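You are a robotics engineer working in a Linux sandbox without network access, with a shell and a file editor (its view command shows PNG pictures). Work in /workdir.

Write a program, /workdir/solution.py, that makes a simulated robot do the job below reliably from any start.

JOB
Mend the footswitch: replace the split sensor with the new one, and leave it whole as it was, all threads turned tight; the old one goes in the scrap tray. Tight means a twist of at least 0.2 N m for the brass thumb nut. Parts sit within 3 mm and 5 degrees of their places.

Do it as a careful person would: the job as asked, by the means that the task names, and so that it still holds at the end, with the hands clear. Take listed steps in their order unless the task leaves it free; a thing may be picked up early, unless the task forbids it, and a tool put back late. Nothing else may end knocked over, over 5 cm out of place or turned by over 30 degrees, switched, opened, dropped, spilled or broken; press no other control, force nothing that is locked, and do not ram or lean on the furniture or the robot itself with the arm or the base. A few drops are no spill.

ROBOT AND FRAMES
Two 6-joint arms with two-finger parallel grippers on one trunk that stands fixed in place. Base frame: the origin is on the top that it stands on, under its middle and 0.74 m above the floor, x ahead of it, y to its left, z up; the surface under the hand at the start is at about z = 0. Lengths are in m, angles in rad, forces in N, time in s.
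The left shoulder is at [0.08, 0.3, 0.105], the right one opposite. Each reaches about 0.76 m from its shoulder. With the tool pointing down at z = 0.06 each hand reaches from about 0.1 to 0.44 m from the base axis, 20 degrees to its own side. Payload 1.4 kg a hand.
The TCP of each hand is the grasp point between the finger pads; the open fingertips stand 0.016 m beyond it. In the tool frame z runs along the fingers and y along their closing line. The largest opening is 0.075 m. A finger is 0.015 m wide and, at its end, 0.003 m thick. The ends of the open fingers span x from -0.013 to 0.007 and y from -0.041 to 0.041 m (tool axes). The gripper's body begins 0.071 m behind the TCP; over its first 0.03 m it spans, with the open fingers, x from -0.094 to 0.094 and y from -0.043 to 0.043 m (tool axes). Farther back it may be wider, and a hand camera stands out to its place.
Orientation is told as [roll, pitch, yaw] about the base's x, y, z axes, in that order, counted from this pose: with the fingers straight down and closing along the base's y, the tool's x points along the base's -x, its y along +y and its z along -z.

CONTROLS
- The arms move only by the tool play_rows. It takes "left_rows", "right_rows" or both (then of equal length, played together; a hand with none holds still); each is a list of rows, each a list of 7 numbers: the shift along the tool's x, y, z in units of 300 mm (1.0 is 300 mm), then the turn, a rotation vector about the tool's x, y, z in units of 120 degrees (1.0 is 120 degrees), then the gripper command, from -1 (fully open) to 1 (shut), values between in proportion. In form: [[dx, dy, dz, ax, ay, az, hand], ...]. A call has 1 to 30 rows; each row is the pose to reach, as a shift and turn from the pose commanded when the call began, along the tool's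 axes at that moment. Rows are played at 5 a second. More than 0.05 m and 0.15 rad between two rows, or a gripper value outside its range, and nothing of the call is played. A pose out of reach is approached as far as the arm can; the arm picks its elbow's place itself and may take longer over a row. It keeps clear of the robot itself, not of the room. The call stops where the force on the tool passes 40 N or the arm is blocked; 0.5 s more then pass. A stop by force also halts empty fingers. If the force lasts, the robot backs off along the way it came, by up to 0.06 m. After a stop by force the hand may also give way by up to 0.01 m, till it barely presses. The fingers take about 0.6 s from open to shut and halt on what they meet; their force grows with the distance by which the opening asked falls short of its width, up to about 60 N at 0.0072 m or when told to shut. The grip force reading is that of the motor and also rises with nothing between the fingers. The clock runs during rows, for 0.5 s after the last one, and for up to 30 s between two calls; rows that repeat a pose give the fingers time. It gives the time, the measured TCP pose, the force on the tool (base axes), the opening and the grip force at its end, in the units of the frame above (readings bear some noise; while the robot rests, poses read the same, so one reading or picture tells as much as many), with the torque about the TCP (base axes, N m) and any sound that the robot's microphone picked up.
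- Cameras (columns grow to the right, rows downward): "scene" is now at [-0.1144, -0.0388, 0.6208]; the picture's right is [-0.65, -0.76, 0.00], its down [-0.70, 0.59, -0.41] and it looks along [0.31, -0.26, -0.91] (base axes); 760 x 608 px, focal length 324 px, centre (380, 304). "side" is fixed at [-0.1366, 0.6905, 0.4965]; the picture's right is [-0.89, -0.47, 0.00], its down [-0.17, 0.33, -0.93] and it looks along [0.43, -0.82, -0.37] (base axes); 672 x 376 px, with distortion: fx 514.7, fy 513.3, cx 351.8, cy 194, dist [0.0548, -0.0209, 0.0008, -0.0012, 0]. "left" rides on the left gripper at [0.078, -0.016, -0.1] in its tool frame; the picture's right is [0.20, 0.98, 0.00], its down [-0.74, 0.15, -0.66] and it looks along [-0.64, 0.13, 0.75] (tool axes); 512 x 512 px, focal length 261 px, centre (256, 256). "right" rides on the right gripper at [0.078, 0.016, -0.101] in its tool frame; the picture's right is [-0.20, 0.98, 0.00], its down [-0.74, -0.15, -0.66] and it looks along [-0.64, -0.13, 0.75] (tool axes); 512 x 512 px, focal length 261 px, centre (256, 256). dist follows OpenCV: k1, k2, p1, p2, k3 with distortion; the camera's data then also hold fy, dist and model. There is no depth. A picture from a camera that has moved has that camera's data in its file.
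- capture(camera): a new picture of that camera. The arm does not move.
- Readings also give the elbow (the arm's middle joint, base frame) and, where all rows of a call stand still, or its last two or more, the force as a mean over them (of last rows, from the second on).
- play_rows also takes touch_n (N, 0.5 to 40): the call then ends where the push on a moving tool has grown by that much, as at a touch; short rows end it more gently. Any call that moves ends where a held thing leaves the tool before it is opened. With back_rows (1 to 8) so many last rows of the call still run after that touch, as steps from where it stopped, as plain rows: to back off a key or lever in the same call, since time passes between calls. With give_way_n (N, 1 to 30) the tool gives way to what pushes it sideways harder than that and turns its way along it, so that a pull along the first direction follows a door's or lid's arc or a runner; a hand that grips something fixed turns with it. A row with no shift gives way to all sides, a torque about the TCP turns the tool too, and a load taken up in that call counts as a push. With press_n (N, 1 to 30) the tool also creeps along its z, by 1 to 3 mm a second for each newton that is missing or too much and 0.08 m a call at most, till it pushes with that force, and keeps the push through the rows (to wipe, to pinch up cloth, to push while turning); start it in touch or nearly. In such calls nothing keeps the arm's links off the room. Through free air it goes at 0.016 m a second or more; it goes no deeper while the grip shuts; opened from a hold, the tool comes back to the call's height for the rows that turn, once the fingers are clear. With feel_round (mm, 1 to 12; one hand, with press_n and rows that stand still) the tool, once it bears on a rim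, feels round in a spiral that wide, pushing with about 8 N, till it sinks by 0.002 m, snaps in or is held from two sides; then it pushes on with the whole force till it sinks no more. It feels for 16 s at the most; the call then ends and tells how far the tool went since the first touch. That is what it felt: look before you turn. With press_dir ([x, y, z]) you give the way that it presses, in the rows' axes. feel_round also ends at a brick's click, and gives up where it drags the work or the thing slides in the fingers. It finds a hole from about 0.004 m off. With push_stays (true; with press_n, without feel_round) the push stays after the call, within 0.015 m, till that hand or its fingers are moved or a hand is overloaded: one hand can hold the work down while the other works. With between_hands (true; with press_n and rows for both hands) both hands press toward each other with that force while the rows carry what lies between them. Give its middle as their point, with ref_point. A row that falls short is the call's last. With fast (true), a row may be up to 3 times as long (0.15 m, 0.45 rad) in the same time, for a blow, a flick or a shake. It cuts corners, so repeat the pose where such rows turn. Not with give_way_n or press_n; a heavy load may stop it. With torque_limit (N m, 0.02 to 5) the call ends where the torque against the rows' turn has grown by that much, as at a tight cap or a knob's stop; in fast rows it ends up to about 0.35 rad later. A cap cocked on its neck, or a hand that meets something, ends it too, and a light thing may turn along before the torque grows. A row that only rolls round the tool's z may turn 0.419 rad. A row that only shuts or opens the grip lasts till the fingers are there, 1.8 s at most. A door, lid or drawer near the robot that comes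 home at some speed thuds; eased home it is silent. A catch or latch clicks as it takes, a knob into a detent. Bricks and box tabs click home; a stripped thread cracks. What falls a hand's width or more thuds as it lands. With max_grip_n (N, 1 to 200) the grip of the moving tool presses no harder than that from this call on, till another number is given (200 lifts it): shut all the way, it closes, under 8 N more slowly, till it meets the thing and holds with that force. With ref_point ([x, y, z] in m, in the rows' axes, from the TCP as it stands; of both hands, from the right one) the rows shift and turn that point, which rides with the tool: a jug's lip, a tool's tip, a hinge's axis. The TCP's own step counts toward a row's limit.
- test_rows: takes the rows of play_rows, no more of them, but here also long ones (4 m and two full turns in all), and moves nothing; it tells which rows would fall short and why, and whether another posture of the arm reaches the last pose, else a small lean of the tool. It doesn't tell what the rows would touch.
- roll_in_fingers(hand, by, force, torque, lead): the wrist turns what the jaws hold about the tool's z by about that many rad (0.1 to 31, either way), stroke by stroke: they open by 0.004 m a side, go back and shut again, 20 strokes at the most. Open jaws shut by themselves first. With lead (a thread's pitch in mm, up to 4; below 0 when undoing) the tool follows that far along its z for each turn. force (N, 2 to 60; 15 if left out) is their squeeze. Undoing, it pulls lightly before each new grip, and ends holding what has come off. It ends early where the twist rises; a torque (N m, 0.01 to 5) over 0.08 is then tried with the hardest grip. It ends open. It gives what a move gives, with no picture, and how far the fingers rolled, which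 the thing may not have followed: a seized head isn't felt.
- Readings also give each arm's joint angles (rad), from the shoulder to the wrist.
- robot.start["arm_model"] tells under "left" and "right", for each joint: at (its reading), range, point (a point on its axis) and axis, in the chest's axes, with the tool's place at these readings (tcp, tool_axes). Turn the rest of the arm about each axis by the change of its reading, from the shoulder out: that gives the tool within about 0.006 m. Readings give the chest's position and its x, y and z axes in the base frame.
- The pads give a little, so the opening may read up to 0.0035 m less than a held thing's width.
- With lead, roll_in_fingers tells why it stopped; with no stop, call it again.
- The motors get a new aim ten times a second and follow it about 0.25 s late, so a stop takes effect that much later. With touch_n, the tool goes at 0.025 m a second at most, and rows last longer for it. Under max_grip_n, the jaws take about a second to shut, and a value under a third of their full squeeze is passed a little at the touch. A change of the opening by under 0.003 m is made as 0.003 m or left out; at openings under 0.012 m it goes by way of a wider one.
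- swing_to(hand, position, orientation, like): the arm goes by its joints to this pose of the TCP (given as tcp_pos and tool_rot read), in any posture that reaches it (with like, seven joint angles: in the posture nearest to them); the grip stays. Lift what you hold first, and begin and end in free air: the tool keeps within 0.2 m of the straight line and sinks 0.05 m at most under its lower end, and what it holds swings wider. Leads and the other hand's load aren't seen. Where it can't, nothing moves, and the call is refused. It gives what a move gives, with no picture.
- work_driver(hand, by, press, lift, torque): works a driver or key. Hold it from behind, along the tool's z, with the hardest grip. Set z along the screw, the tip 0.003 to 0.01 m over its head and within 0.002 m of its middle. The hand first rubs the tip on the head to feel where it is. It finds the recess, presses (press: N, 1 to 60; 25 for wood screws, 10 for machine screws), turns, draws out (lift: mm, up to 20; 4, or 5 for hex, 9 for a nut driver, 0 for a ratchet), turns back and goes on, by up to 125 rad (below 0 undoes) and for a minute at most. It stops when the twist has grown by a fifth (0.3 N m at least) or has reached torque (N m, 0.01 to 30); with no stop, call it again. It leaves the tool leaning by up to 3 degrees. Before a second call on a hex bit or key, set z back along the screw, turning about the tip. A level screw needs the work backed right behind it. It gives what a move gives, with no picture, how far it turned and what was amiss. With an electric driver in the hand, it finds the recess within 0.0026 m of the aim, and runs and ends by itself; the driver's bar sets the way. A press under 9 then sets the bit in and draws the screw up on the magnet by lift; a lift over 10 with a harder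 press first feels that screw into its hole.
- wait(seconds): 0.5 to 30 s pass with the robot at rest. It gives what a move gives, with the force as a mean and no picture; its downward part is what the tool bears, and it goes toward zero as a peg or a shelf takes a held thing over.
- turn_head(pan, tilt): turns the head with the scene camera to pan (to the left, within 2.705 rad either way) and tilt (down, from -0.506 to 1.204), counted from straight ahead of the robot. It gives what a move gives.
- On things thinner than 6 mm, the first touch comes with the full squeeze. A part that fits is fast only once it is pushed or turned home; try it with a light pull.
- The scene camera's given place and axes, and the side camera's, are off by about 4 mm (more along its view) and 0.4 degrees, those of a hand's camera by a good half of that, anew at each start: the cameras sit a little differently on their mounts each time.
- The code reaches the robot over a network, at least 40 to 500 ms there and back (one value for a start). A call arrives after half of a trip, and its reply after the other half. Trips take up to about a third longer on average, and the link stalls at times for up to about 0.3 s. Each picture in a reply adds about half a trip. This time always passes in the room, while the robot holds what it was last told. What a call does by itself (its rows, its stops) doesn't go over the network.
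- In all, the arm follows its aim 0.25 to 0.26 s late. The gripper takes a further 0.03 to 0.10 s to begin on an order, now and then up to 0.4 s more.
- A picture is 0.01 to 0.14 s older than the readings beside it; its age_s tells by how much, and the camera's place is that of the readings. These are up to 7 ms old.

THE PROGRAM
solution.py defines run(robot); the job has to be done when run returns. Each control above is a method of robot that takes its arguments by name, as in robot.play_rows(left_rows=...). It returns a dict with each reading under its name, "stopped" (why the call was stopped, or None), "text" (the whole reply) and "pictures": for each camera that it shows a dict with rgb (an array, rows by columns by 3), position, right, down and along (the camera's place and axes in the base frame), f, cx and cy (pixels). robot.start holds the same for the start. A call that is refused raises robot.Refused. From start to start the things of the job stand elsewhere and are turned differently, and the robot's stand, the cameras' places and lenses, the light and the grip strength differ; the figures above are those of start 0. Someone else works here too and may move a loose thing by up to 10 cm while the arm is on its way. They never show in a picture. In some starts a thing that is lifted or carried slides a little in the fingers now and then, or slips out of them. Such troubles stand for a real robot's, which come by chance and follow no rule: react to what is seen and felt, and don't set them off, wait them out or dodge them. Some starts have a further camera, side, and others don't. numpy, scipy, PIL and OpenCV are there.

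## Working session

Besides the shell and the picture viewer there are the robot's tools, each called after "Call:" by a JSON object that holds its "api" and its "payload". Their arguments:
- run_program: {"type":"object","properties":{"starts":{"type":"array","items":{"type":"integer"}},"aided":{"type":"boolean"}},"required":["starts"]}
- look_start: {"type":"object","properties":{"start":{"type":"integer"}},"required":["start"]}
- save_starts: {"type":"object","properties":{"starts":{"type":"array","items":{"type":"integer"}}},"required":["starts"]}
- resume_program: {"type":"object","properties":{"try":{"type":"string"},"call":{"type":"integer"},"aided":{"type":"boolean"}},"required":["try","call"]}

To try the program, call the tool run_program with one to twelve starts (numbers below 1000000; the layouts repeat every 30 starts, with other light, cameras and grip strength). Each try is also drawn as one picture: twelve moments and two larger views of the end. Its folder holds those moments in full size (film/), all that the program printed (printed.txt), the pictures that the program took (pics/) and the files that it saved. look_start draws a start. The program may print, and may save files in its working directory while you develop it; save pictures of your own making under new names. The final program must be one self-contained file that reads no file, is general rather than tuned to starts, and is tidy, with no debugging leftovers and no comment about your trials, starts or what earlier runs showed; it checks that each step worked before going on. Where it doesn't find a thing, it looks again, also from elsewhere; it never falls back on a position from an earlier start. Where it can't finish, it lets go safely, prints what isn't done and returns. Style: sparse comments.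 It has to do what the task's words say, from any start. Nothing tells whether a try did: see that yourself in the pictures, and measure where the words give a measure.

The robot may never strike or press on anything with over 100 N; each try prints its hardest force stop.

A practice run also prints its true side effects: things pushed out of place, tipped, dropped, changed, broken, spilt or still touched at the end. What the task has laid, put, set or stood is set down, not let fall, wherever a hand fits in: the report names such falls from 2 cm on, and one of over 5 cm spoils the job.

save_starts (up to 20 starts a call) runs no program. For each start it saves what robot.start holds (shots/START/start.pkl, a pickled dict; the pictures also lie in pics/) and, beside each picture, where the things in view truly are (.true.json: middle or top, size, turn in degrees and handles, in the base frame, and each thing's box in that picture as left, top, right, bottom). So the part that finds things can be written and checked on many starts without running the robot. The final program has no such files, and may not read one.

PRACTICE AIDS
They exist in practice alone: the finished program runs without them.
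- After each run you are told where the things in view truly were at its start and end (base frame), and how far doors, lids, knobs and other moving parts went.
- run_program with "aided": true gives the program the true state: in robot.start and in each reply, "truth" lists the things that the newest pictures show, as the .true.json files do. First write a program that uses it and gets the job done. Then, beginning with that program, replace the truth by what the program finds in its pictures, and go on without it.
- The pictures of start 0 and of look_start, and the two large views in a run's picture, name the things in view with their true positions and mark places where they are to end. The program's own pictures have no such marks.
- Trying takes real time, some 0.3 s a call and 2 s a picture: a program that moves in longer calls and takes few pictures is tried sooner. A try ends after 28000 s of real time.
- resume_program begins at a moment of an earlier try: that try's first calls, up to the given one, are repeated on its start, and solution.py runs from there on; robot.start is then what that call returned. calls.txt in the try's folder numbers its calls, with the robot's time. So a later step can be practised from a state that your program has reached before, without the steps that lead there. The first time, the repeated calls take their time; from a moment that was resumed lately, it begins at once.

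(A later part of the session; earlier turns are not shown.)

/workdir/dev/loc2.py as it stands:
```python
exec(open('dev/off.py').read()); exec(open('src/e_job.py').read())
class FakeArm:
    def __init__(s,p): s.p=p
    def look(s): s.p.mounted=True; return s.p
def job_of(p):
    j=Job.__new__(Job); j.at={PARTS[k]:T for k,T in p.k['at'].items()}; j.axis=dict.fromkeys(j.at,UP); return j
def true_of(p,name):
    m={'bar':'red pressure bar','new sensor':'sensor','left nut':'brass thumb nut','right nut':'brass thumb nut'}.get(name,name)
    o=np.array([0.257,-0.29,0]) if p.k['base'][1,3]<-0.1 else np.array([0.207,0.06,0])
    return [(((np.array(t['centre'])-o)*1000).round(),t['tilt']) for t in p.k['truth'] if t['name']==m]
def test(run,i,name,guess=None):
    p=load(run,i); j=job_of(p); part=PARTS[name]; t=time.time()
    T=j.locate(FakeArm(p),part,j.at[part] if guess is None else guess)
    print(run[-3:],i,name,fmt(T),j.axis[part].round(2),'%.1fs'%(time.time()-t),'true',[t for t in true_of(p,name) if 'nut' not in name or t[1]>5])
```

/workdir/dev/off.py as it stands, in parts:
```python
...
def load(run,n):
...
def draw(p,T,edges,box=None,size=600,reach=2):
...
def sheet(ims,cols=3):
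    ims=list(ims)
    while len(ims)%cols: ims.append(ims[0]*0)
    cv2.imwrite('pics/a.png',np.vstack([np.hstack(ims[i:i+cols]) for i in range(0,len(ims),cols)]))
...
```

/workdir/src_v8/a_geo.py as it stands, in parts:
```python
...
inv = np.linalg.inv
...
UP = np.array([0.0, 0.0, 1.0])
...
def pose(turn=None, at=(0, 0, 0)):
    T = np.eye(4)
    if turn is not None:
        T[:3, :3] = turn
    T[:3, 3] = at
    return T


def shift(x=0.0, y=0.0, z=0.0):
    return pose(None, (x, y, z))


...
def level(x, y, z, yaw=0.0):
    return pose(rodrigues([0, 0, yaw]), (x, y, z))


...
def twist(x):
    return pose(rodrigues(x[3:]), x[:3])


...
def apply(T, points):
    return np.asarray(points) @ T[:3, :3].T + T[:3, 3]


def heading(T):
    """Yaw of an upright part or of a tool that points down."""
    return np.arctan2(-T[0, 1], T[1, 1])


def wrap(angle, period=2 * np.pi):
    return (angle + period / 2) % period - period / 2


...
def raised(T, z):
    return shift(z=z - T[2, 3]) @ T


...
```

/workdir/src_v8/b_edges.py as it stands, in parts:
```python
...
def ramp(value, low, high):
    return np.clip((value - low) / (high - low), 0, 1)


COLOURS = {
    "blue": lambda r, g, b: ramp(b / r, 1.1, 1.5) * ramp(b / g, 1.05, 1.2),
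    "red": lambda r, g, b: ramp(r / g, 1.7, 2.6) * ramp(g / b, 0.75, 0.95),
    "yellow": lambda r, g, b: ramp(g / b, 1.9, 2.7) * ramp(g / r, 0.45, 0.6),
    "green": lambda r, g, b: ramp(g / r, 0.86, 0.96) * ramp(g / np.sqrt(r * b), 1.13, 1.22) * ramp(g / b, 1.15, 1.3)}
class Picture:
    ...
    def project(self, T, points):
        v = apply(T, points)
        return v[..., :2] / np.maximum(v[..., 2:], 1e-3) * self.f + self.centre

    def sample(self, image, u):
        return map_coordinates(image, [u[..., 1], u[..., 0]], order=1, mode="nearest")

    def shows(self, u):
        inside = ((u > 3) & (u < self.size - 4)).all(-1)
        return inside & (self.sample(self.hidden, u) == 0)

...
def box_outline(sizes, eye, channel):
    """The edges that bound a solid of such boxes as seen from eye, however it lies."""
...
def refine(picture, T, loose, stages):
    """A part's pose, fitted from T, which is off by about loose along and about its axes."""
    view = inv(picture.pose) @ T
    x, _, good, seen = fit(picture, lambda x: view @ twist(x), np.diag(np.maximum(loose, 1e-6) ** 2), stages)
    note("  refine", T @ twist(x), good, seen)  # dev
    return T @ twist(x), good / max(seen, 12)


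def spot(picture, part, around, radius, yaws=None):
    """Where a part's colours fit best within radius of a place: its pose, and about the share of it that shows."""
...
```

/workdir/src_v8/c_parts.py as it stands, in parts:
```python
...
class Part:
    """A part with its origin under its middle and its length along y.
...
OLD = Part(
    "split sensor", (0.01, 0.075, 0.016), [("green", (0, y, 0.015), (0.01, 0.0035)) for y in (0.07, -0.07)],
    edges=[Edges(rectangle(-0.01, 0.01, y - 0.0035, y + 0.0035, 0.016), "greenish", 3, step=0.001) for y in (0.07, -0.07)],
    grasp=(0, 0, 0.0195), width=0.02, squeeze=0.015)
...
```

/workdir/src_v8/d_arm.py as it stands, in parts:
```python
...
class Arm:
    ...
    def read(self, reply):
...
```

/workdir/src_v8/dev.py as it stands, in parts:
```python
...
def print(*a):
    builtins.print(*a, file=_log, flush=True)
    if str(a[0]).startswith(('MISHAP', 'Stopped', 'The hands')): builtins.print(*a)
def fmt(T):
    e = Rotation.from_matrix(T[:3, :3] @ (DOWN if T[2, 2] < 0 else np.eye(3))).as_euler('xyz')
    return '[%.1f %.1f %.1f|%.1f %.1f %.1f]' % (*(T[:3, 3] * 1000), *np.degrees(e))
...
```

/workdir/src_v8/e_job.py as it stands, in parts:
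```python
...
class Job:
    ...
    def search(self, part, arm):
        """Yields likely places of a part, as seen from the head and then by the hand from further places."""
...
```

View /workdir/pics/a.png

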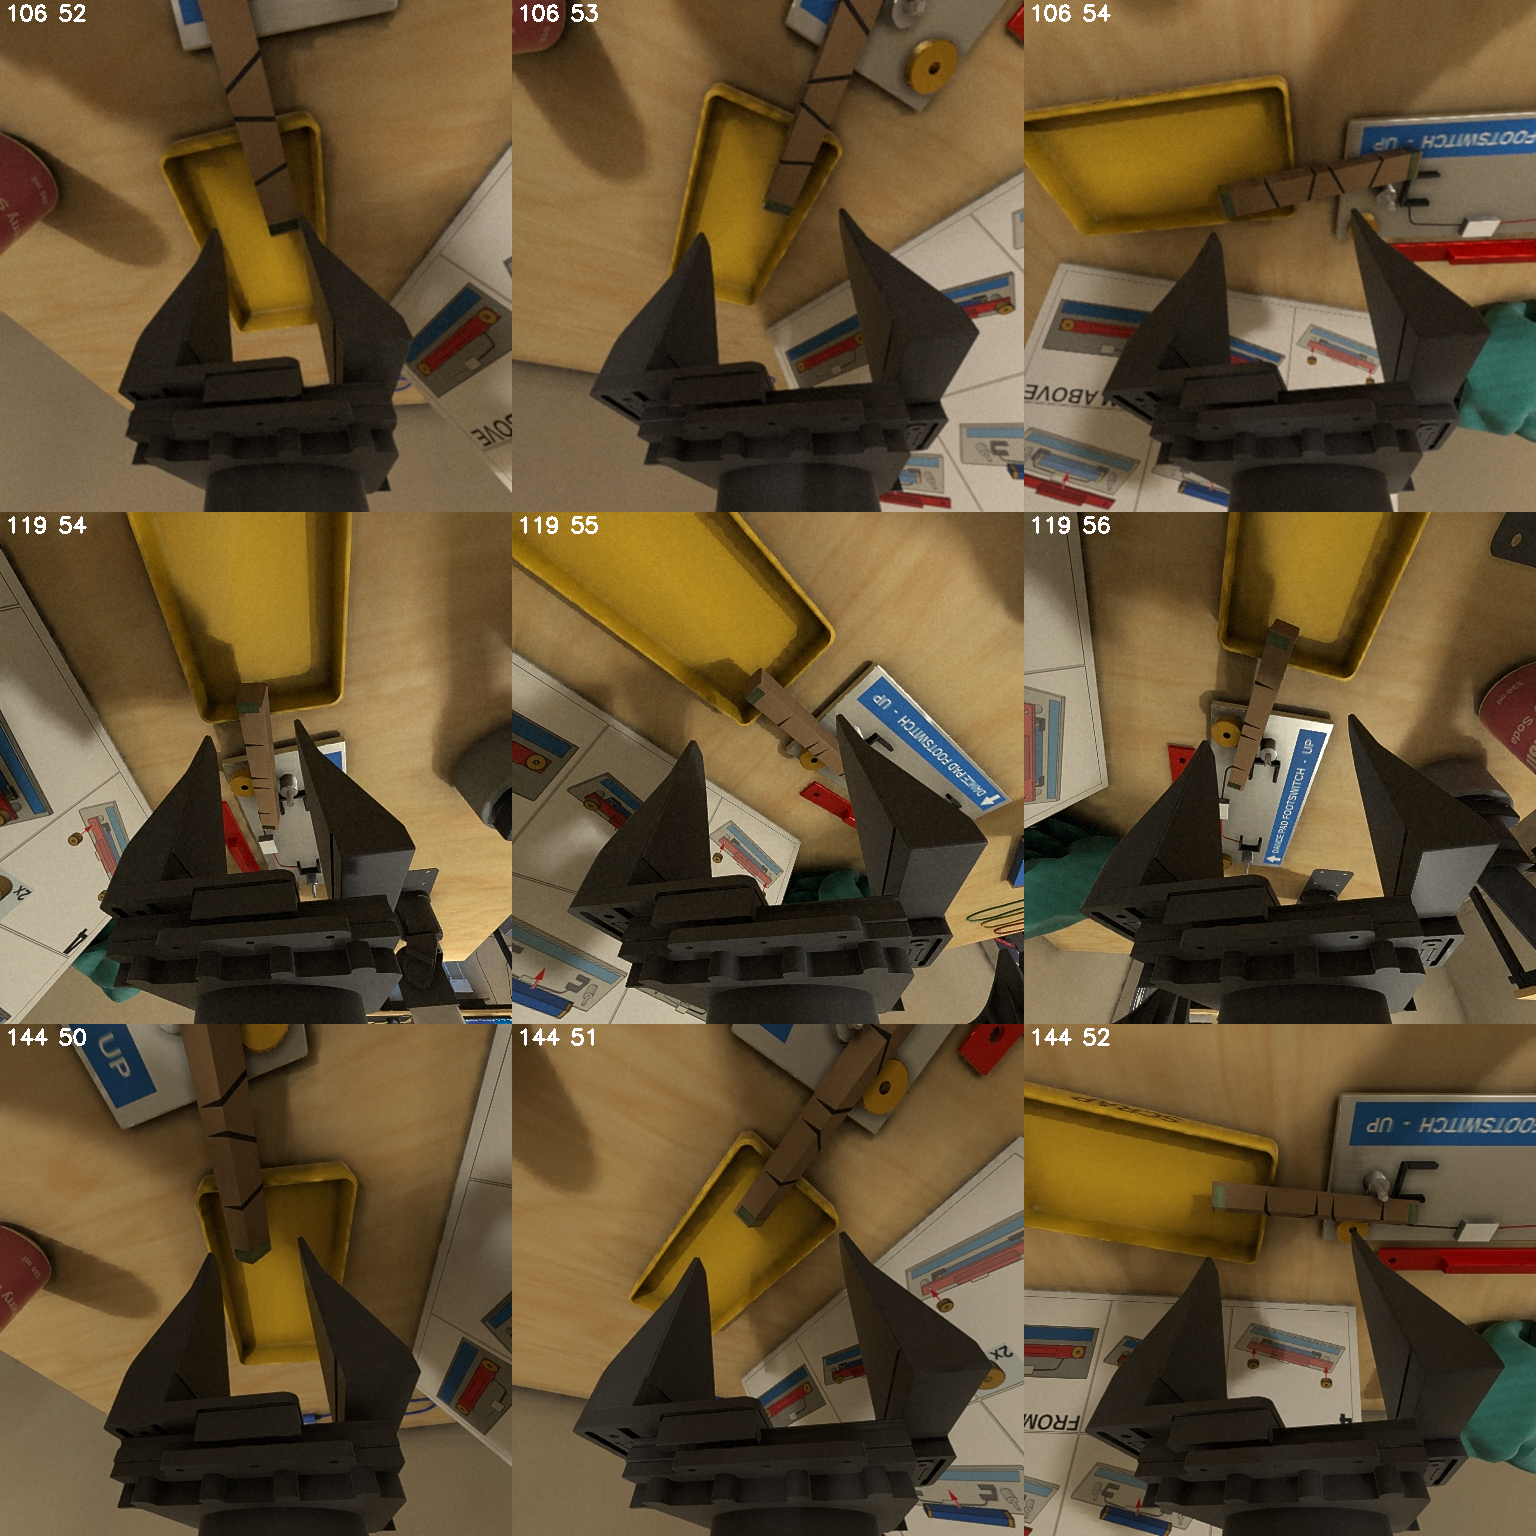

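```bash
cd /workdir; cat > /tmp/t.py <<'E'
exec(open('dev/loc2.py').read())
import glob,re
ims=[]
rows=[]
for d in sorted(glob.glob('runs/035_*')+glob.glob('runs/034_*')+glob.glob('runs/024_*')):
    run=d[5:]; L=open(d+'/log.txt').read()
    if 'checkpoint baroff' not in L: continue
    n=int(re.search(r'pic (\d+)',L.split('checkpoint baroff')[1]).group(1))
    p=load(run,n)
    if p.k['hand']=='x': continue
    pts=np.array([(x,y,0.027) for x in np.linspace(-.006,.006,5) for y in np.linspace(-.06,.06,60)])
    u=p.project(inv(p.pose),pts); ok=p.shows(u); c=np.array([p.sample(im,u[ok]) for im in p.planes]).T
    r,g,b=np.median(c,0)+5
    R,G,B=[x+5 for x in p.planes]; wood=(p.hidden==0)&(R/B>1.6)&(R/G<1.7)&(G/B<2.2)
    q=(R*B/G**2)[wood]
    print(run,n,ok.sum(),'body %3.0f %3.0f %3.0f r/g %.2f g/b %.2f q %.2f'%(r,g,b,r/g,g/b,r*b/g/g),'| wood r/g %.2f g/b %.2f q'%(np.median((R/G)[wood]),np.median((G/B)[wood])),np.percentile(q,[10,50,80]))
E
python3 /tmp/t.py
```

```text
024_start131 33 300 body 105  82  49 r/g 1.29 g/b 1.66 q 0.78 | wood r/g 1.19 g/b 1.66 q [0.67 0.72 0.76]
024_start139 28 300 body 102  77  49 r/g 1.33 g/b 1.57 q 0.85 | wood r/g 1.27 g/b 1.61 q [0.74 0.78 0.82]
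024_start144 28 300 body  77  57  34 r/g 1.36 g/b 1.67 q 0.81 | wood r/g 1.27 g/b 1.67 q [0.71 0.75 0.78]
024_start146 28 300 body 151 115  74 r/g 1.31 g/b 1.55 q 0.84 | wood r/g 1.23 g/b 1.58 q [0.72 0.77 0.79]
024_start149 30 300 body 135 102  64 r/g 1.32 g/b 1.61 q 0.82 | wood r/g 1.22 g/b 1.62 q [0.71 0.75 0.79]
024_start153 28 300 body 102  77  46 r/g 1.32 g/b 1.67 q 0.79 | wood r/g 1.25 g/b 1.70 q [0.69 0.73 0.77]
024_start157 28 300 body 104  79  49 r/g 1.31 g/b 1.61 q 0.81 | wood r/g 1.25 g/b 1.66 q [0.7  0.75 0.78]
024_start160 28 300 body 124  94  58 r/g 1.33 g/b 1.62 q 0.82 | wood r/g 1.26 g/b 1.66 q [0.71 0.75 0.78]
024_start162 28 300 body 101  77  46 r/g 1.31 g/b 1.67 q 0.78 | wood r/g 1.26 g/b 1.71 q [0.69 0.73 0.77]
024_start167 28 300 body 124  92  57 r/g 1.35 g/b 1.60 q 0.84 | wood r/g 1.26 g/b 1.66 q [0.72 0.76 0.8 ]
034_start106 48 300 body 110  82  53 r/g 1.34 g/b 1.54 q 0.87 | wood r/g 1.27 g/b 1.59 q [0.75 0.79 0.83]
034_start113 40 300 body 109  79  49 r/g 1.38 g/b 1.62 q 0.85 | wood r/g 1.30 g/b 1.66 q [0.72 0.78 0.81]
034_start119 47 300 body 113  87  56 r/g 1.30 g/b 1.55 q 0.84 | wood r/g 1.23 g/b 1.60 q [0.71 0.77 0.79]
034_start122 48 300 body  98  73  47 r/g 1.35 g/b 1.56 q 0.87 | wood r/g 1.28 g/b 1.62 q [0.74 0.79 0.82]
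034_start144 45 300 body  84  62  37 r/g 1.35 g/b 1.66 q 0.81 | wood r/g 1.27 g/b 1.67 q [0.71 0.76 0.78]
035_start110 28 300 body 101  72  44 r/g 1.39 g/b 1.64 q 0.85 | wood r/g 1.31 g/b 1.67 q [0.74 0.79 0.83]
035_start112 28 300 body 128  96  55 r/g 1.34 g/b 1.74 q 0.77 | wood r/g 1.26 g/b 1.78 q [0.67 0.71 0.77]
035_start117 28 300 body 128  99  63 r/g 1.30 g/b 1.58 q 0.82 | wood r/g 1.22 g/b 1.62 q [0.72 0.75 0.78]
035_start124 28 300 body 103  81  52 r/g 1.27 g/b 1.55 q 0.82 | wood r/g 1.21 g/b 1.62 q [0.71 0.74 0.77]
035_start125 28 300 body 104  80  50 r/g 1.31 g/b 1.60 q 0.82 | wood r/g 1.25 g/b 1.65 q [0.71 0.75 0.78]
035_start128 31 300 body 140  99  62 r/g 1.41 g/b 1.61 q 0.88 | wood r/g 1.31 g/b 1.69 q [0.74 0.77 0.85]
035_start159 33 300 body 114  82  48 r/g 1.39 g/b 1.69 q 0.82 | wood r/g 1.28 g/b 1.69 q [0.73 0.76 0.81]
035_start163 28 300 body 104  77  47 r/g 1.35 g/b 1.64 q 0.82 | wood r/g 1.28 g/b 1.67 q [0.72 0.76 0.79]
035_start165 28 300 body 118  89  57 r/g 1.33 g/b 1.57 q 0.85 | wood r/g 1.26 g/b 1.60 q [0.72 0.78 0.81]
035_start168 28 300 body 121  91  59 r/g 1.33 g/b 1.56 q 0.85 | wood r/g 1.22 g/b 1.57 q [0.73 0.78 0.8 ]
035_start174 28 300 body  97  74  46 r/g 1.32 g/b 1.60 q 0.83 | wood r/g 1.23 g/b 1.64 q [0.71 0.74 0.76]
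035_start179 30 300 body 119  88  54 r/g 1.35 g/b 1.63 q 0.83 | wood r/g 1.26 g/b 1.65 q [0.71 0.76 0.8 ]
```

```bash
cd /workdir; cat > /tmp/t.py <<'E'
exec(open('dev/loc2.py').read())
ims=[]
for run,ids in (('034_start106',(52,53,54)),('034_start119',(54,55,56)),('034_start144',(50,51,52))):
    for i in ids:
        p=load(run,i); R,G,B=[cv2.GaussianBlur(x,(0,0),1.5)+5 for x in p.planes]
        wood=(p.hidden==0)&(R/B>1.6)&(R/G<1.7)&(G/B<2.2)
        a=R/G/np.median((R/G)[wood]); b=G/B/np.median((G/B)[wood])
        m=ramp(a,1.015,1.05)*ramp(a,1.25,1.15)*ramp(b,1.06,1.0)*ramp(b,0.8,0.87)*(p.hidden==0)
        im=np.ascontiguousarray(p.rgb[...,::-1]*0.4); im[...,1]+=m*150; im=im.astype(np.uint8); ims.append(im)
sheet(ims)
E
python3 /tmp/t.py
```

```text
(no output)
```

View /workdir/pics/a.png

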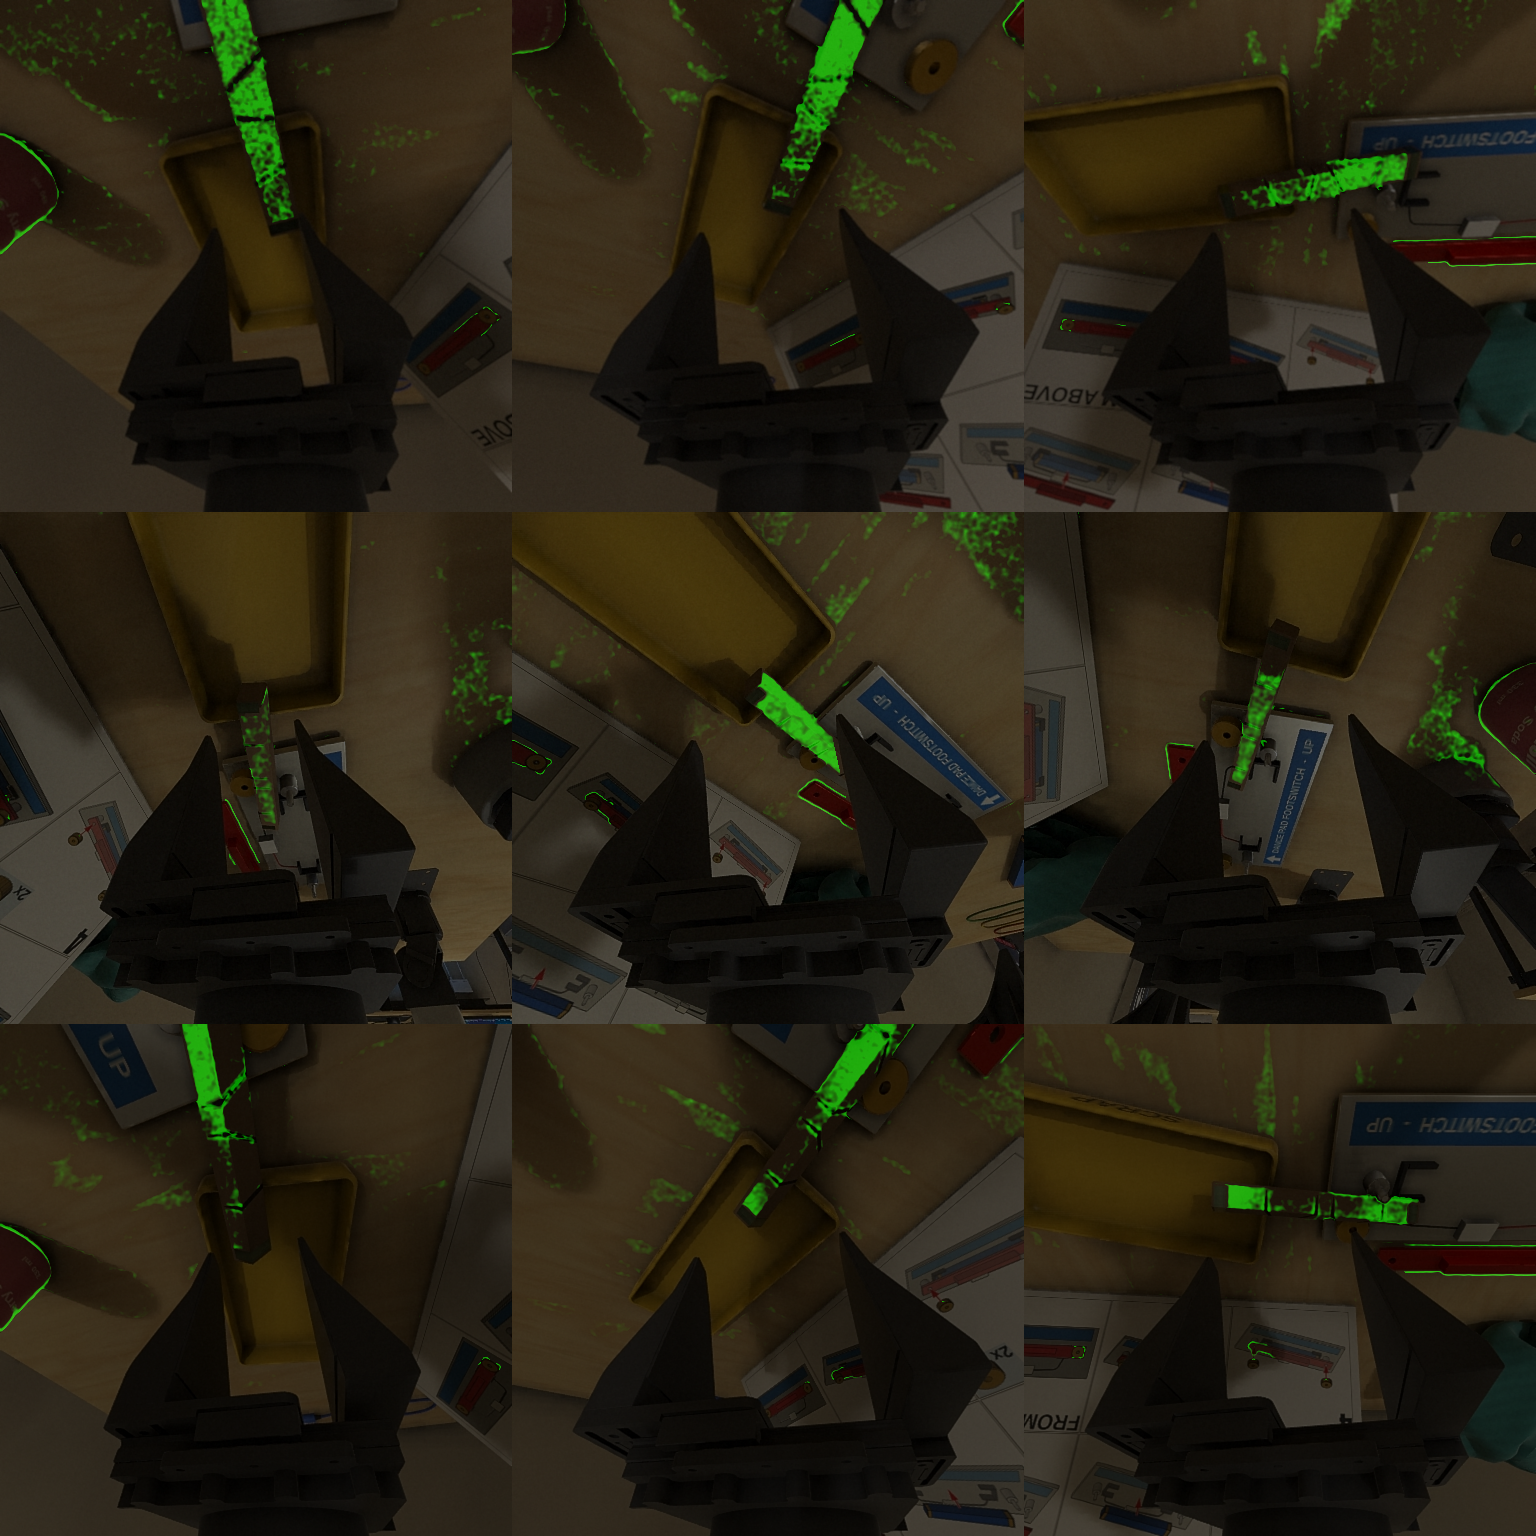

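```bash
cd /workdir; for d in runs/035_* runs/024_*; do echo -n "${d:5} "; grep -A2 "spot split" $d/log.txt | awk '/spot split/{printf "| s%s ", $NF} /refine/{printf "%.2f(%d) ", $(NF-1)/($NF>12?$NF:12), $NF}'; echo; done; sed -n '/checkpoint baroff/,$p' runs/034_start106/log.txt | grep -v "^  sight\|^    \|^  File" | cut -c1-150 | head -70
```

```text
035_start110 | s0.47 0.62(108) 0.64(108) | s0.45 0.56(108) 0.56(108) | s0.32 0.64(108) 0.48(108) 
035_start112 | s0.6 0.71(108) 0.64(108) | s0.53 0.55(108) 0.40(108) | s0.45 0.63(108) 0.42(108) 
035_start117 | s0.65 0.59(108) 0.55(108) | s0.59 0.49(108) 0.43(108) | s0.54 0.66(108) 0.49(108) 
035_start124 | s0.74 0.54(108) 0.56(108) | s0.62 0.50(108) 0.19(108) | s0.51 0.56(108) 0.35(108) 
035_start125 | s0.6 0.67(108) 0.63(108) | s0.58 0.63(108) 0.69(108) | s0.55 0.71(108) 0.47(108) 
035_start128 | s0.51 0.58(108) 0.59(108) | s0.39 0.57(108) 0.65(108) | s0.16 | s0.16 | s0.16 | s0.2 | s0 | s0 
035_start159 | s0.52 0.70(108) 0.67(108) | s0.48 0.57(108) 0.60(108) | s0.35 0.78(108) 
035_start163 | s0.58 0.61(108) 0.58(108) | s0.52 0.45(108) 0.48(108) | s0.33 0.63(108) 0.44(108) 
035_start165 | s0.61 0.64(108) 0.56(108) | s0.57 0.67(108) 0.68(108) | s0.72 0.69(108) 0.68(108) 
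035_start168 | s0.67 0.63(108) 0.58(108) | s0.6 0.60(108) 0.68(108) | s0.6 0.69(108) 0.68(108) 
035_start174 | s0.61 0.67(108) 0.53(108) | s0.62 0.60(108) 0.58(108) | s0.4 0.72(108) 0.44(108) 
035_start179 | s0.6 0.64(108) 0.63(108) | s0.57 0.74(108) 0.67(108) | s0.38 0.64(108) 0.34(108) 
024_start131 | s0.7 0.65(108) 0.52(108) | s0.61 0.61(108) 0.55(108) | s0.59 0.60(108) 0.38(108) 
024_start139 | s0.51 0.44(108) 0.46(108) | s0.52 0.54(108) 0.56(108) | s0.4 0.59(108) 0.51(108) 
024_start144 | s0.57 0.65(108) 0.64(108) | s0.55 0.56(108) 0.60(108) | s0.31 0.72(108) 
024_start146 | s0.68 0.64(108) 0.59(108) | s0.59 0.53(108) 0.39(108) | s0.57 0.60(108) 0.68(108) 
024_start149 | s0.66 0.55(108) 0.51(108) | s0.6 0.66(108) 0.67(108) | s0.49 0.64(108) 0.37(108) 
024_start153 | s0.61 0.60(108) 0.65(108) | s0.59 0.54(108) 0.56(108) | s0.32 | s0.32 0.16(67) 0.05(64) 
024_start157 | s0.62 0.51(108) 0.53(108) | s0.56 0.51(108) 0.26(108) | s0.45 0.58(108) 0.43(108) 
024_start160 | s0.6 0.37(108) 0.43(108) | s0.56 0.58(108) 0.51(108) | s0.32 | s0.32 0.19(54) 0.17(66) 
024_start162 | s0.57 0.56(108) 0.55(108) | s0.55 0.55(108) 0.57(108) | s0.46 0.67(108) 0.53(108) 
024_start167 | s0.57 0.70(108) 0.69(108) | s0.55 0.65(108) 0.64(108) | s0.37 0.68(108) 0.40(108) 
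=== checkpoint baroff call 216 sim 369.6 real 734
  371s play r 4  [0.4 -0.4 88.6|-0.3 0.0 -89.9] aim-q [ -4. -15.  10.   3.  -6.  -2.] w44.4 F [2.7, 0.4, 1.1] M -0.05 G 0.0  
  pic 48 
  spot split sensor [0.0 0.0 11.0|0.0 0.0 0.0] 0.53
  refine [1.0 -0.6 10.8|0.1 -0.1 0.2] 60 108
  refine [1.0 -0.6 11.0|0.0 -0.0 0.2] 51 108
  373s play r 3  [1.1 -1.4 48.3|-0.4 -0.2 -89.7] aim-q [-5. -2. 10. -5.  1. -2.] w44.4 F [0.7, -1.0, 0.4] M 0.05 G 0.0  
  pic 49 
  spot split sensor [1.0 -0.6 11.0|0.0 0.0 0.0] 0.5
  refine [0.8 -0.7 11.0|0.2 0.2 0.0] 60 108
  refine [0.7 -0.7 11.0|0.0 0.0 -0.1] 62 108
  375s play r 2  [-0.1 1.4 29.3|-0.4 0.1 -90.1] aim-q [-4.  2.  5. -5.  1. -4.] w44.4 F [0.2, -1.5, 1.0] M 0.03 G 0.1  
  376s play r 1  [0.5 1.0 28.4|-0.2 0.0 -90.2] aim-q [-4.  2.  1.  3. -0. -6.] w18.8 F [-1.0, -0.5, 0.7] M 0.0 G 27.8  
  pic 50 
  refine [0.9 -0.8 10.9|0.2 0.2 -0.0] 45 93
  held [-0.2 1.4 -1.9|-0.2 -0.0 -0.3] 0.48 [0.9 -0.8 10.9|0.2 0.2 -0.0]
  377s play r 2  [0.5 1.8 35.4|-0.6 -0.1 -90.3] aim-q [ -3. -14.  -7.   4.  -3.  -2.] w18.8 F [-0.4, -1.4, -1.2] M 0.01 G 26.5  
  379s play r 5  [-0.4 0.9 65.4|-0.4 -0.0 -90.4] aim-q [ -6.  -6. -10.   2.  -6.  -9.] w18.8 F [0.9, 0.3, -0.9] M -0.04 G 26.3  
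  pic 51 split sensor [0.255, -0.289, 0.055] yaw -90.0 tilt 0 z [0.047, 0.064]
  refine [-0.5 0.1 47.3|0.3 0.5 -0.1] 58 93
  refine [-0.5 0.1 47.7|0.2 0.5 -0.0] 53 93
  held [-0.4 1.4 -1.9|-0.2 -0.0 -0.2] 0.62 [-0.5 0.1 47.3|0.3 0.5 -0.1]
DROP split sensor [-22.2 -189.5 49.3|0.3 0.1 2.8]
  381s play r 8  [-25.9 -210.1 66.9|-0.4 0.5 -87.1] aim-q [-10.   7.  -7.  -3.   0. -12.] w28.8 F [0.4, 0.8, -0.6] M -0.04 G 0.1  
MISHAP the split sensor slipped out
ening, pace=0.03 if apart(self.where(), T) > 0.008 else 0.015)
<run_path>.Mishap: the split sensor slipped out

  382s play r 1  [-25.8 -210.8 67.6|-0.3 0.4 -87.0] aim-q [-9.  7. -4. -3.  1. -9.] w41.6 F [-0.9, 1.7, -0.9] M -0.03 G 0.0  
  383s play r 2  [-25.2 -209.6 78.2|-0.5 0.7 -86.9] aim-q [  1. -13.  -9.   5.  -0.   3.] w41.6 F [0.5, -0.1, -0.7] M 0.01 G 0.1  
  385s play r 1  [-24.9 -211.3 83.9|-0.3 0.3 -87.0] aim-q [ -8. -15.  -3.   1.  -2. -11.] w44.8 F [0.2, 0.2, -1.4] M 0.0 G 0.2  
  pic 52 split sensor [0.235, -0.445, 0.033] yaw -81.0 tilt 11 z [0.011, 0.055]
  spot split sensor None 0
  spot split sensor [-25.6 -177.3 4.0|0.0 0.0 12.0] 0.02
  spot split sensor [-25.6 -177.3 4.0|0.0 0.0 12.0] 0.02
  spot split sensor None 0
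  spot split sensor None 0
  spot split sensor None 0
  spot split sensor None 0
  spot split sensor None 0
  spot split sensor None 0
  spot split sensor None 0
  spot split sensor None 0
  spot split sensor None 0
  396s play r 6  [-25.0 -210.5 113.4|0.3 -0.0 -52.6] aim-q [  6.   8. -15.  11.   1.  -4.] w74.8 F [-0.3, -0.5, 0.4] M -0.01 G 0.0  
  spot mount [0.0 -2.0 0.0|0.0 0.0 -4.0] 0.01
  pic 53 split sensor [0.237, -0.444, 0.033] yaw -85.0 tilt 11 z [0.011, 0.055]
  spot split sensor [-7.6 -169.3 0.0|0.0 0.0 4.0] 0.18
  spot split sensor [-7.6 -169.3 0.0|0.0 0.0 4.0] 0.18
  spot split sensor [-7.6 -167.3 4.0|0.0 0.0 4.0] 0.15
  spot split sensor [-15.6 -163.3 13.0|0.0 0.0 8.0] 0.14
  spot split sensor [-3.6 -297.3 22.0|0.0 0.0 4.0] 0.13
  spot split sensor [-15.6 -153.3 31.0|0.0 0.0 4.0] 0.04
  spot split sensor None 0
  spot split sensor None 0
  spot split sensor None 0
  spot split sensor None 0
  spot split sensor None 0
  spot split sensor None 0
  408s play r 10  [-24.5 -181.0 114.1|0.0 0.1 9.0] aim-q [  1. -11.   7.  -1.   4. -11.] w74.8 F [1.3, -0.3, 1.4] M -0.05 G 0.0  
  pic 54 split sensor [0.237, -0.444, 0.033] yaw -85.0 tilt 11 z [0.011, 0.055]
  spot split sensor [-25.6 -169.3 0.0|0.0 0.0 28.0] 0.03
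  spot split sensor [12.4 -301.3 0.0|0.0 0.0 4.0] 0.17
  spot split sensor [14.4 -299.3 4.0|0.0 0.0 8.0] 0.16
  spot split sensor [-9.6 -159.3 13.0|0.0 0.0 8.0] 0.18
  spot split sensor [-17.6 -157.3 22.0|0.0 0.0 12.0] 0.45
  spot split sensor [-15.6 -293.3 31.0|0.0 0.0 176.0] 0.08
  417s play r 14  [-18.3 -157.4 99.5|0.1 0.3 -77.8] aim-q [-1. -9.  6. -4. -1. 14.] w43.6 F [2.0, -0.9, 1.0] M 0.03 G 0.0  
  pic 55 split sensor [0.237, -0.444, 0.033] yaw -85.0 tilt 11 z [0.011, 0.055]
  spot split sensor [-39.6 -151.3 22.0|0.0 0.0 168.0] 0.02
```

```bash
cd /workdir; cat > dev/oldbench.py <<'E'
exec(open('dev/loc2.py').read())
import glob,re
QUIET=True
def brown(r,g,b):
    wood=(r>1.6*b)&(r<1.7*g)&(g<2.2*b)
    red,yellow=(v/np.median(v[wood]) for v in (r/g,g/b))
    return ramp(red,1.01,1.04)*ramp(red,1.25,1.15)*ramp(yellow,1.1,1.04)*ramp(yellow,0.8,0.87)
COLOURS['brown']=brown
BODY=Part('body',OLD.size,[('brown',(0,0,0.0),(0.011,0.066))])
def truth_pose(p):
    t=[t for t in p.k['truth'] if t['name']=='split sensor']
    if not t: return None
    t=t[0]; o=np.array([0.257,-0.29,0]) if p.k['base'][1,3]<-0.1 else np.array([0.207,0.06,0])
    if p.k['base'][1,3]<-0.315: o[1]=-0.34
    return (np.array(t['centre'])-o),t['yaw'],t['tilt']
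def cases():
    for run,ids in (('034_start106',range(52,64)),('034_start119',range(54,66)),('034_start144',range(50,62))):
        for i in ids: yield run,i
if __name__=='__main__':
  ims=[]
  for run,i in cases():
    try: p=load(run,i)
    except FileNotFoundError: continue
    tp=truth_pose(p)
    if tp is None: continue
    at=p.k['at']['split sensor']
    T,s=spot(p,BODY,raised(at,0.03)[:3,3],0.12)
    print(run[-3:],i,fmt(p.tool),'->',fmt(T),round(s,2),'true',(tp[0]*1000).round(),tp[1:])
E
python3 dev/oldbench.py
```

```text
106 52 [-25.6 -210.5 83.6|-0.4 0.5 -86.9] -> [-19.6 -167.3 30.0|0.0 0.0 8.0] 0.42 true [ -22. -155.   33.] (-81.0, 11)
106 53 [-25.0 -210.5 113.4|0.3 -0.0 -52.6] -> [-17.6 -157.3 30.0|0.0 0.0 8.0] 0.47 true [ -20. -154.   33.] (-85.0, 11)
106 54 [-25.5 -181.8 115.9|-0.1 -0.2 8.6] -> [-15.6 -153.3 30.0|0.0 0.0 12.0] 0.52 true [ -20. -154.   33.] (-85.0, 11)
106 55 [-17.9 -156.2 98.0|0.1 0.5 -77.2] -> [-19.6 -155.3 30.0|0.0 0.0 4.0] 0.47 true [ -20. -154.   33.] (-85.0, 11)
106 56 [-25.6 -240.1 114.0|0.1 -0.1 -113.5] -> [-23.6 -157.3 30.0|0.0 0.0 4.0] 0.42 true [ -20. -154.   33.] (-85.0, 11)
106 57 [-27.1 -360.7 116.0|-0.0 -0.1 -66.1] -> [22.4 -233.3 30.0|0.0 0.0 16.0] 0.08 true [ -20. -154.   33.] (-85.0, 11)
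106 58 [35.5 87.9 115.2|-0.0 -0.7 23.6] -> [80.4 -171.3 30.0|0.0 0.0 156.0] 0.0 true [ -20. -154.   33.] (-85.0, 11)
106 59 [-60.0 -140.0 110.9|0.1 0.4 -47.5] -> [-17.6 -153.3 30.0|0.0 0.0 8.0] 0.52 true [ -20. -154.   33.] (-85.0, 11)
106 60 [42.0 -282.3 114.4|-0.4 0.1 -51.3] -> [16.4 -183.3 30.0|0.0 0.0 68.0] 0.07 true [ -20. -154.   33.] (-85.0, 11)
106 61 [-28.1 -156.7 84.7|0.1 0.2 -86.0] -> [-19.6 -155.3 30.0|0.0 0.0 4.0] 0.51 true [ -20. -154.   33.] (-85.0, 11)
106 62 [-27.8 -154.9 84.4|-0.3 0.1 -85.9] -> [-19.6 -159.3 30.0|0.0 0.0 4.0] 0.47 true [ -20. -154.   33.] (-85.0, 11)
119 54 [6.8 -194.8 90.1|-0.2 -0.2 87.1] -> [-98.1 -256.9 30.0|0.0 0.0 32.0] 0.01 true [  15. -131.   34.] (-97.0, 99)
119 55 [4.5 -195.5 116.2|0.3 0.1 49.9] -> [17.9 -132.9 30.0|0.0 0.0 172.0] 0.52 true [  15. -131.   34.] (-97.0, 99)
119 56 [3.6 -166.1 113.6|0.3 0.3 112.1] -> [15.9 -124.9 30.0|0.0 0.0 172.0] 0.27 true [  15. -131.   34.] (-97.0, 99)
119 57 [4.6 -223.5 117.7|0.7 -0.1 -13.0] -> [17.9 -130.9 30.0|0.0 0.0 172.0] 0.66 true [  15. -131.   34.] (-97.0, 99)
119 58 [4.2 -44.7 113.0|0.3 0.4 67.0] -> [17.9 -128.9 30.0|0.0 0.0 172.0] 0.05 true [  15. -131.   34.] (-97.0, 99)
119 59 [39.8 -497.9 114.4|-0.4 -0.0 -40.4] -> [77.9 -188.9 30.0|0.0 0.0 120.0] 0.0 true [  15. -131.   34.] (-97.0, 99)
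119 60 [-59.4 -125.2 114.4|-0.3 0.3 72.8] -> [19.9 -128.9 30.0|0.0 0.0 172.0] 0.18 true [  15. -131.   34.] (-97.0, 99)
119 61 [41.9 -265.5 117.4|0.3 -0.2 28.2] -> [17.9 -124.9 30.0|0.0 0.0 172.0] 0.62 true [  15. -131.   34.] (-97.0, 99)
144 50 [6.3 -197.9 83.5|-0.2 0.0 -96.0] -> [3.8 -152.0 30.0|0.0 0.0 168.0] 0.13 true [   9. -140.   36.] (-98.0, 54)
144 51 [6.7 -198.0 115.7|0.2 -0.3 -49.6] -> [9.8 -148.0 30.0|0.0 0.0 172.0] 0.39 true [   9. -140.   36.] (-98.0, 54)
144 52 [5.3 -168.7 116.1|-0.1 -0.0 11.7] -> [11.8 -142.0 30.0|0.0 0.0 176.0] 0.25 true [   9. -140.   36.] (-98.0, 54)
144 53 [4.7 -140.8 98.2|-0.2 0.6 -93.6] -> [7.8 -144.0 30.0|0.0 0.0 172.0] 0.17 true [   9. -140.   36.] (-98.0, 54)
144 54 [4.6 -229.6 116.1|0.2 -0.3 -110.5] -> [-60.2 -98.0 30.0|0.0 0.0 148.0] 0.07 true [   9. -140.   36.] (-98.0, 54)
144 55 [5.7 -47.5 115.9|0.5 -0.3 -23.9] -> [-102.2 -250.0 30.0|0.0 0.0 132.0] 0.08 true [   9. -140.   36.] (-98.0, 54)
144 56 [38.7 102.0 117.0|-0.3 -0.3 14.6] -> [-44.2 -94.0 30.0|0.0 0.0 112.0] 0.01 true [   9. -140.   36.] (-98.0, 54)
144 57 [-54.6 -127.3 113.7|0.2 0.3 -49.8] -> [11.8 -140.0 30.0|0.0 0.0 176.0] 0.07 true [   9. -140.   36.] (-98.0, 54)
```

```bash
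cd /workdir; cat > /tmp/t.py <<'E'
__name__='x'
exec(open('dev/oldbench.py').read())
def sil(p,T,ch):
    for reaches in ((10,6,3),(3,2,2)):
        edges=box_outline(OLD.boxes,apply(inv(T),p.pose[:3,3]),ch)
        T,share=refine(p,T,(0.003,0.006,0.004,0.06,0.25,0.04),[(edges,r) for r in reaches])
    return T,share,edges
def body(p,T):
    eye=p.pose[:3,3]; ray=T[:3,3]-eye; best=(0,None,None); half=UP*0.008
    for z,pitch,roll in itertools.product((0.01,0.022,0.034),(0,0.2,-0.2),(0,0.8,1.57,-0.8)):
        if z-0.075*abs(pitch)<0.005: continue
        mid=eye+ray*(z+0.006-eye[2])/ray[2]-0.006*UP
        g=level(*mid,heading(T))@twist([0,0,0,pitch,0,0])@twist([0,0,0,0,roll,0])@shift(*-half)
        F,s,e=sil(p,g,'any')
        if s>best[0]: best=(s,F,e)
    return best
ims=[]
for run,i in cases():
    try: p=load(run,i)
    except FileNotFoundError: continue
    tp=truth_pose(p)
    if tp is None: continue
    at=p.k['at']['split sensor']
    T,s=spot(p,BODY,raised(at,0.03)[:3,3],0.12)
    if T is None: continue
    t=time.time(); sh,F,e=body(p,T)
    ax=F[:3,1]
    print(run[-3:],i,round(s,2),'share %.2f'%sh,'mid',(apply(F,UP*0.008)*1000).round(),'yaw %.0f pitch %.0f'%(wrap(np.degrees(np.arctan2(-ax[0],ax[1])),180),np.degrees(np.arcsin(ax[2]*np.sign(ax[1])))),'true',(tp[0]*1000).round(),tp[1]+90,tp[2],'%.1fs'%(time.time()-t))
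    if s>0.1: ims.append(draw(p,F,e,size=380))
sheet(ims,5)
E
python3 /tmp/t.py
```

```text
106 52 0.42 share 0.67 mid [ -21. -164.   21.] yaw 9 pitch -10 true [ -22. -155.   33.] 9.0 11 1.4s
106 53 0.47 share 0.61 mid [ -16. -158.   21.] yaw 5 pitch -10 true [ -20. -154.   33.] 5.0 11 1.0s
106 54 0.52 share 0.54 mid [  -4. -151.   10.] yaw 9 pitch -3 true [ -20. -154.   33.] 5.0 11 1.0s
106 55 0.47 share 0.74 mid [ -20. -152.   34.] yaw 5 pitch -9 true [ -20. -154.   33.] 5.0 11 1.0s
106 56 0.42 share 0.67 mid [ -25. -158.   22.] yaw 5 pitch -10 true [ -20. -154.   33.] 5.0 11 1.5s
106 57 0.08 share 0.16 mid [  25. -233.   22.] yaw 14 pitch 12 true [ -20. -154.   33.] 5.0 11 0.8s
106 58 0.0 share 0.06 mid [  74. -159.   34.] yaw -24 pitch 11 true [ -20. -154.   33.] 5.0 11 0.7s
106 59 0.52 share 0.56 mid [  -9. -154.   12.] yaw 8 pitch -3 true [ -20. -154.   33.] 5.0 11 0.9s
106 60 0.07 share 0.02 mid [  17. -183.   22.] yaw 68 pitch -0 true [ -20. -154.   33.] 5.0 11 0.8s
106 61 0.51 share 0.77 mid [ -20. -153.   35.] yaw 5 pitch -9 true [ -20. -154.   33.] 5.0 11 1.0s
106 62 0.47 share 0.75 mid [ -20. -153.   35.] yaw 5 pitch -9 true [ -20. -154.   33.] 5.0 11 1.0s
119 54 0.01 share 0.02 mid [ -93. -258.   34.] yaw 32 pitch -11 true [  15. -131.   34.] -7.0 99 0.8s
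119 55 0.52 share 0.77 mid [  19. -129.   25.] yaw -6 pitch -2 true [  15. -131.   34.] -7.0 99 1.0s
119 56 0.27 share 0.81 mid [  15. -132.   30.] yaw -7 pitch -8 true [  15. -131.   34.] -7.0 99 1.0s
119 57 0.66 share 0.76 mid [  15. -132.   36.] yaw -8 pitch -7 true [  15. -131.   34.] -7.0 99 1.0s
119 58 0.05 share 0.72 mid [  15. -130.   35.] yaw -9 pitch -10 true [  15. -131.   34.] -7.0 99 1.0sTraceback (most recent call last):
  File "/tmp/t.py", line 27, in <module>
    ax=F[:3,1]
       ~^^^^^^
TypeError: 'NoneType' object is not subscriptable
```

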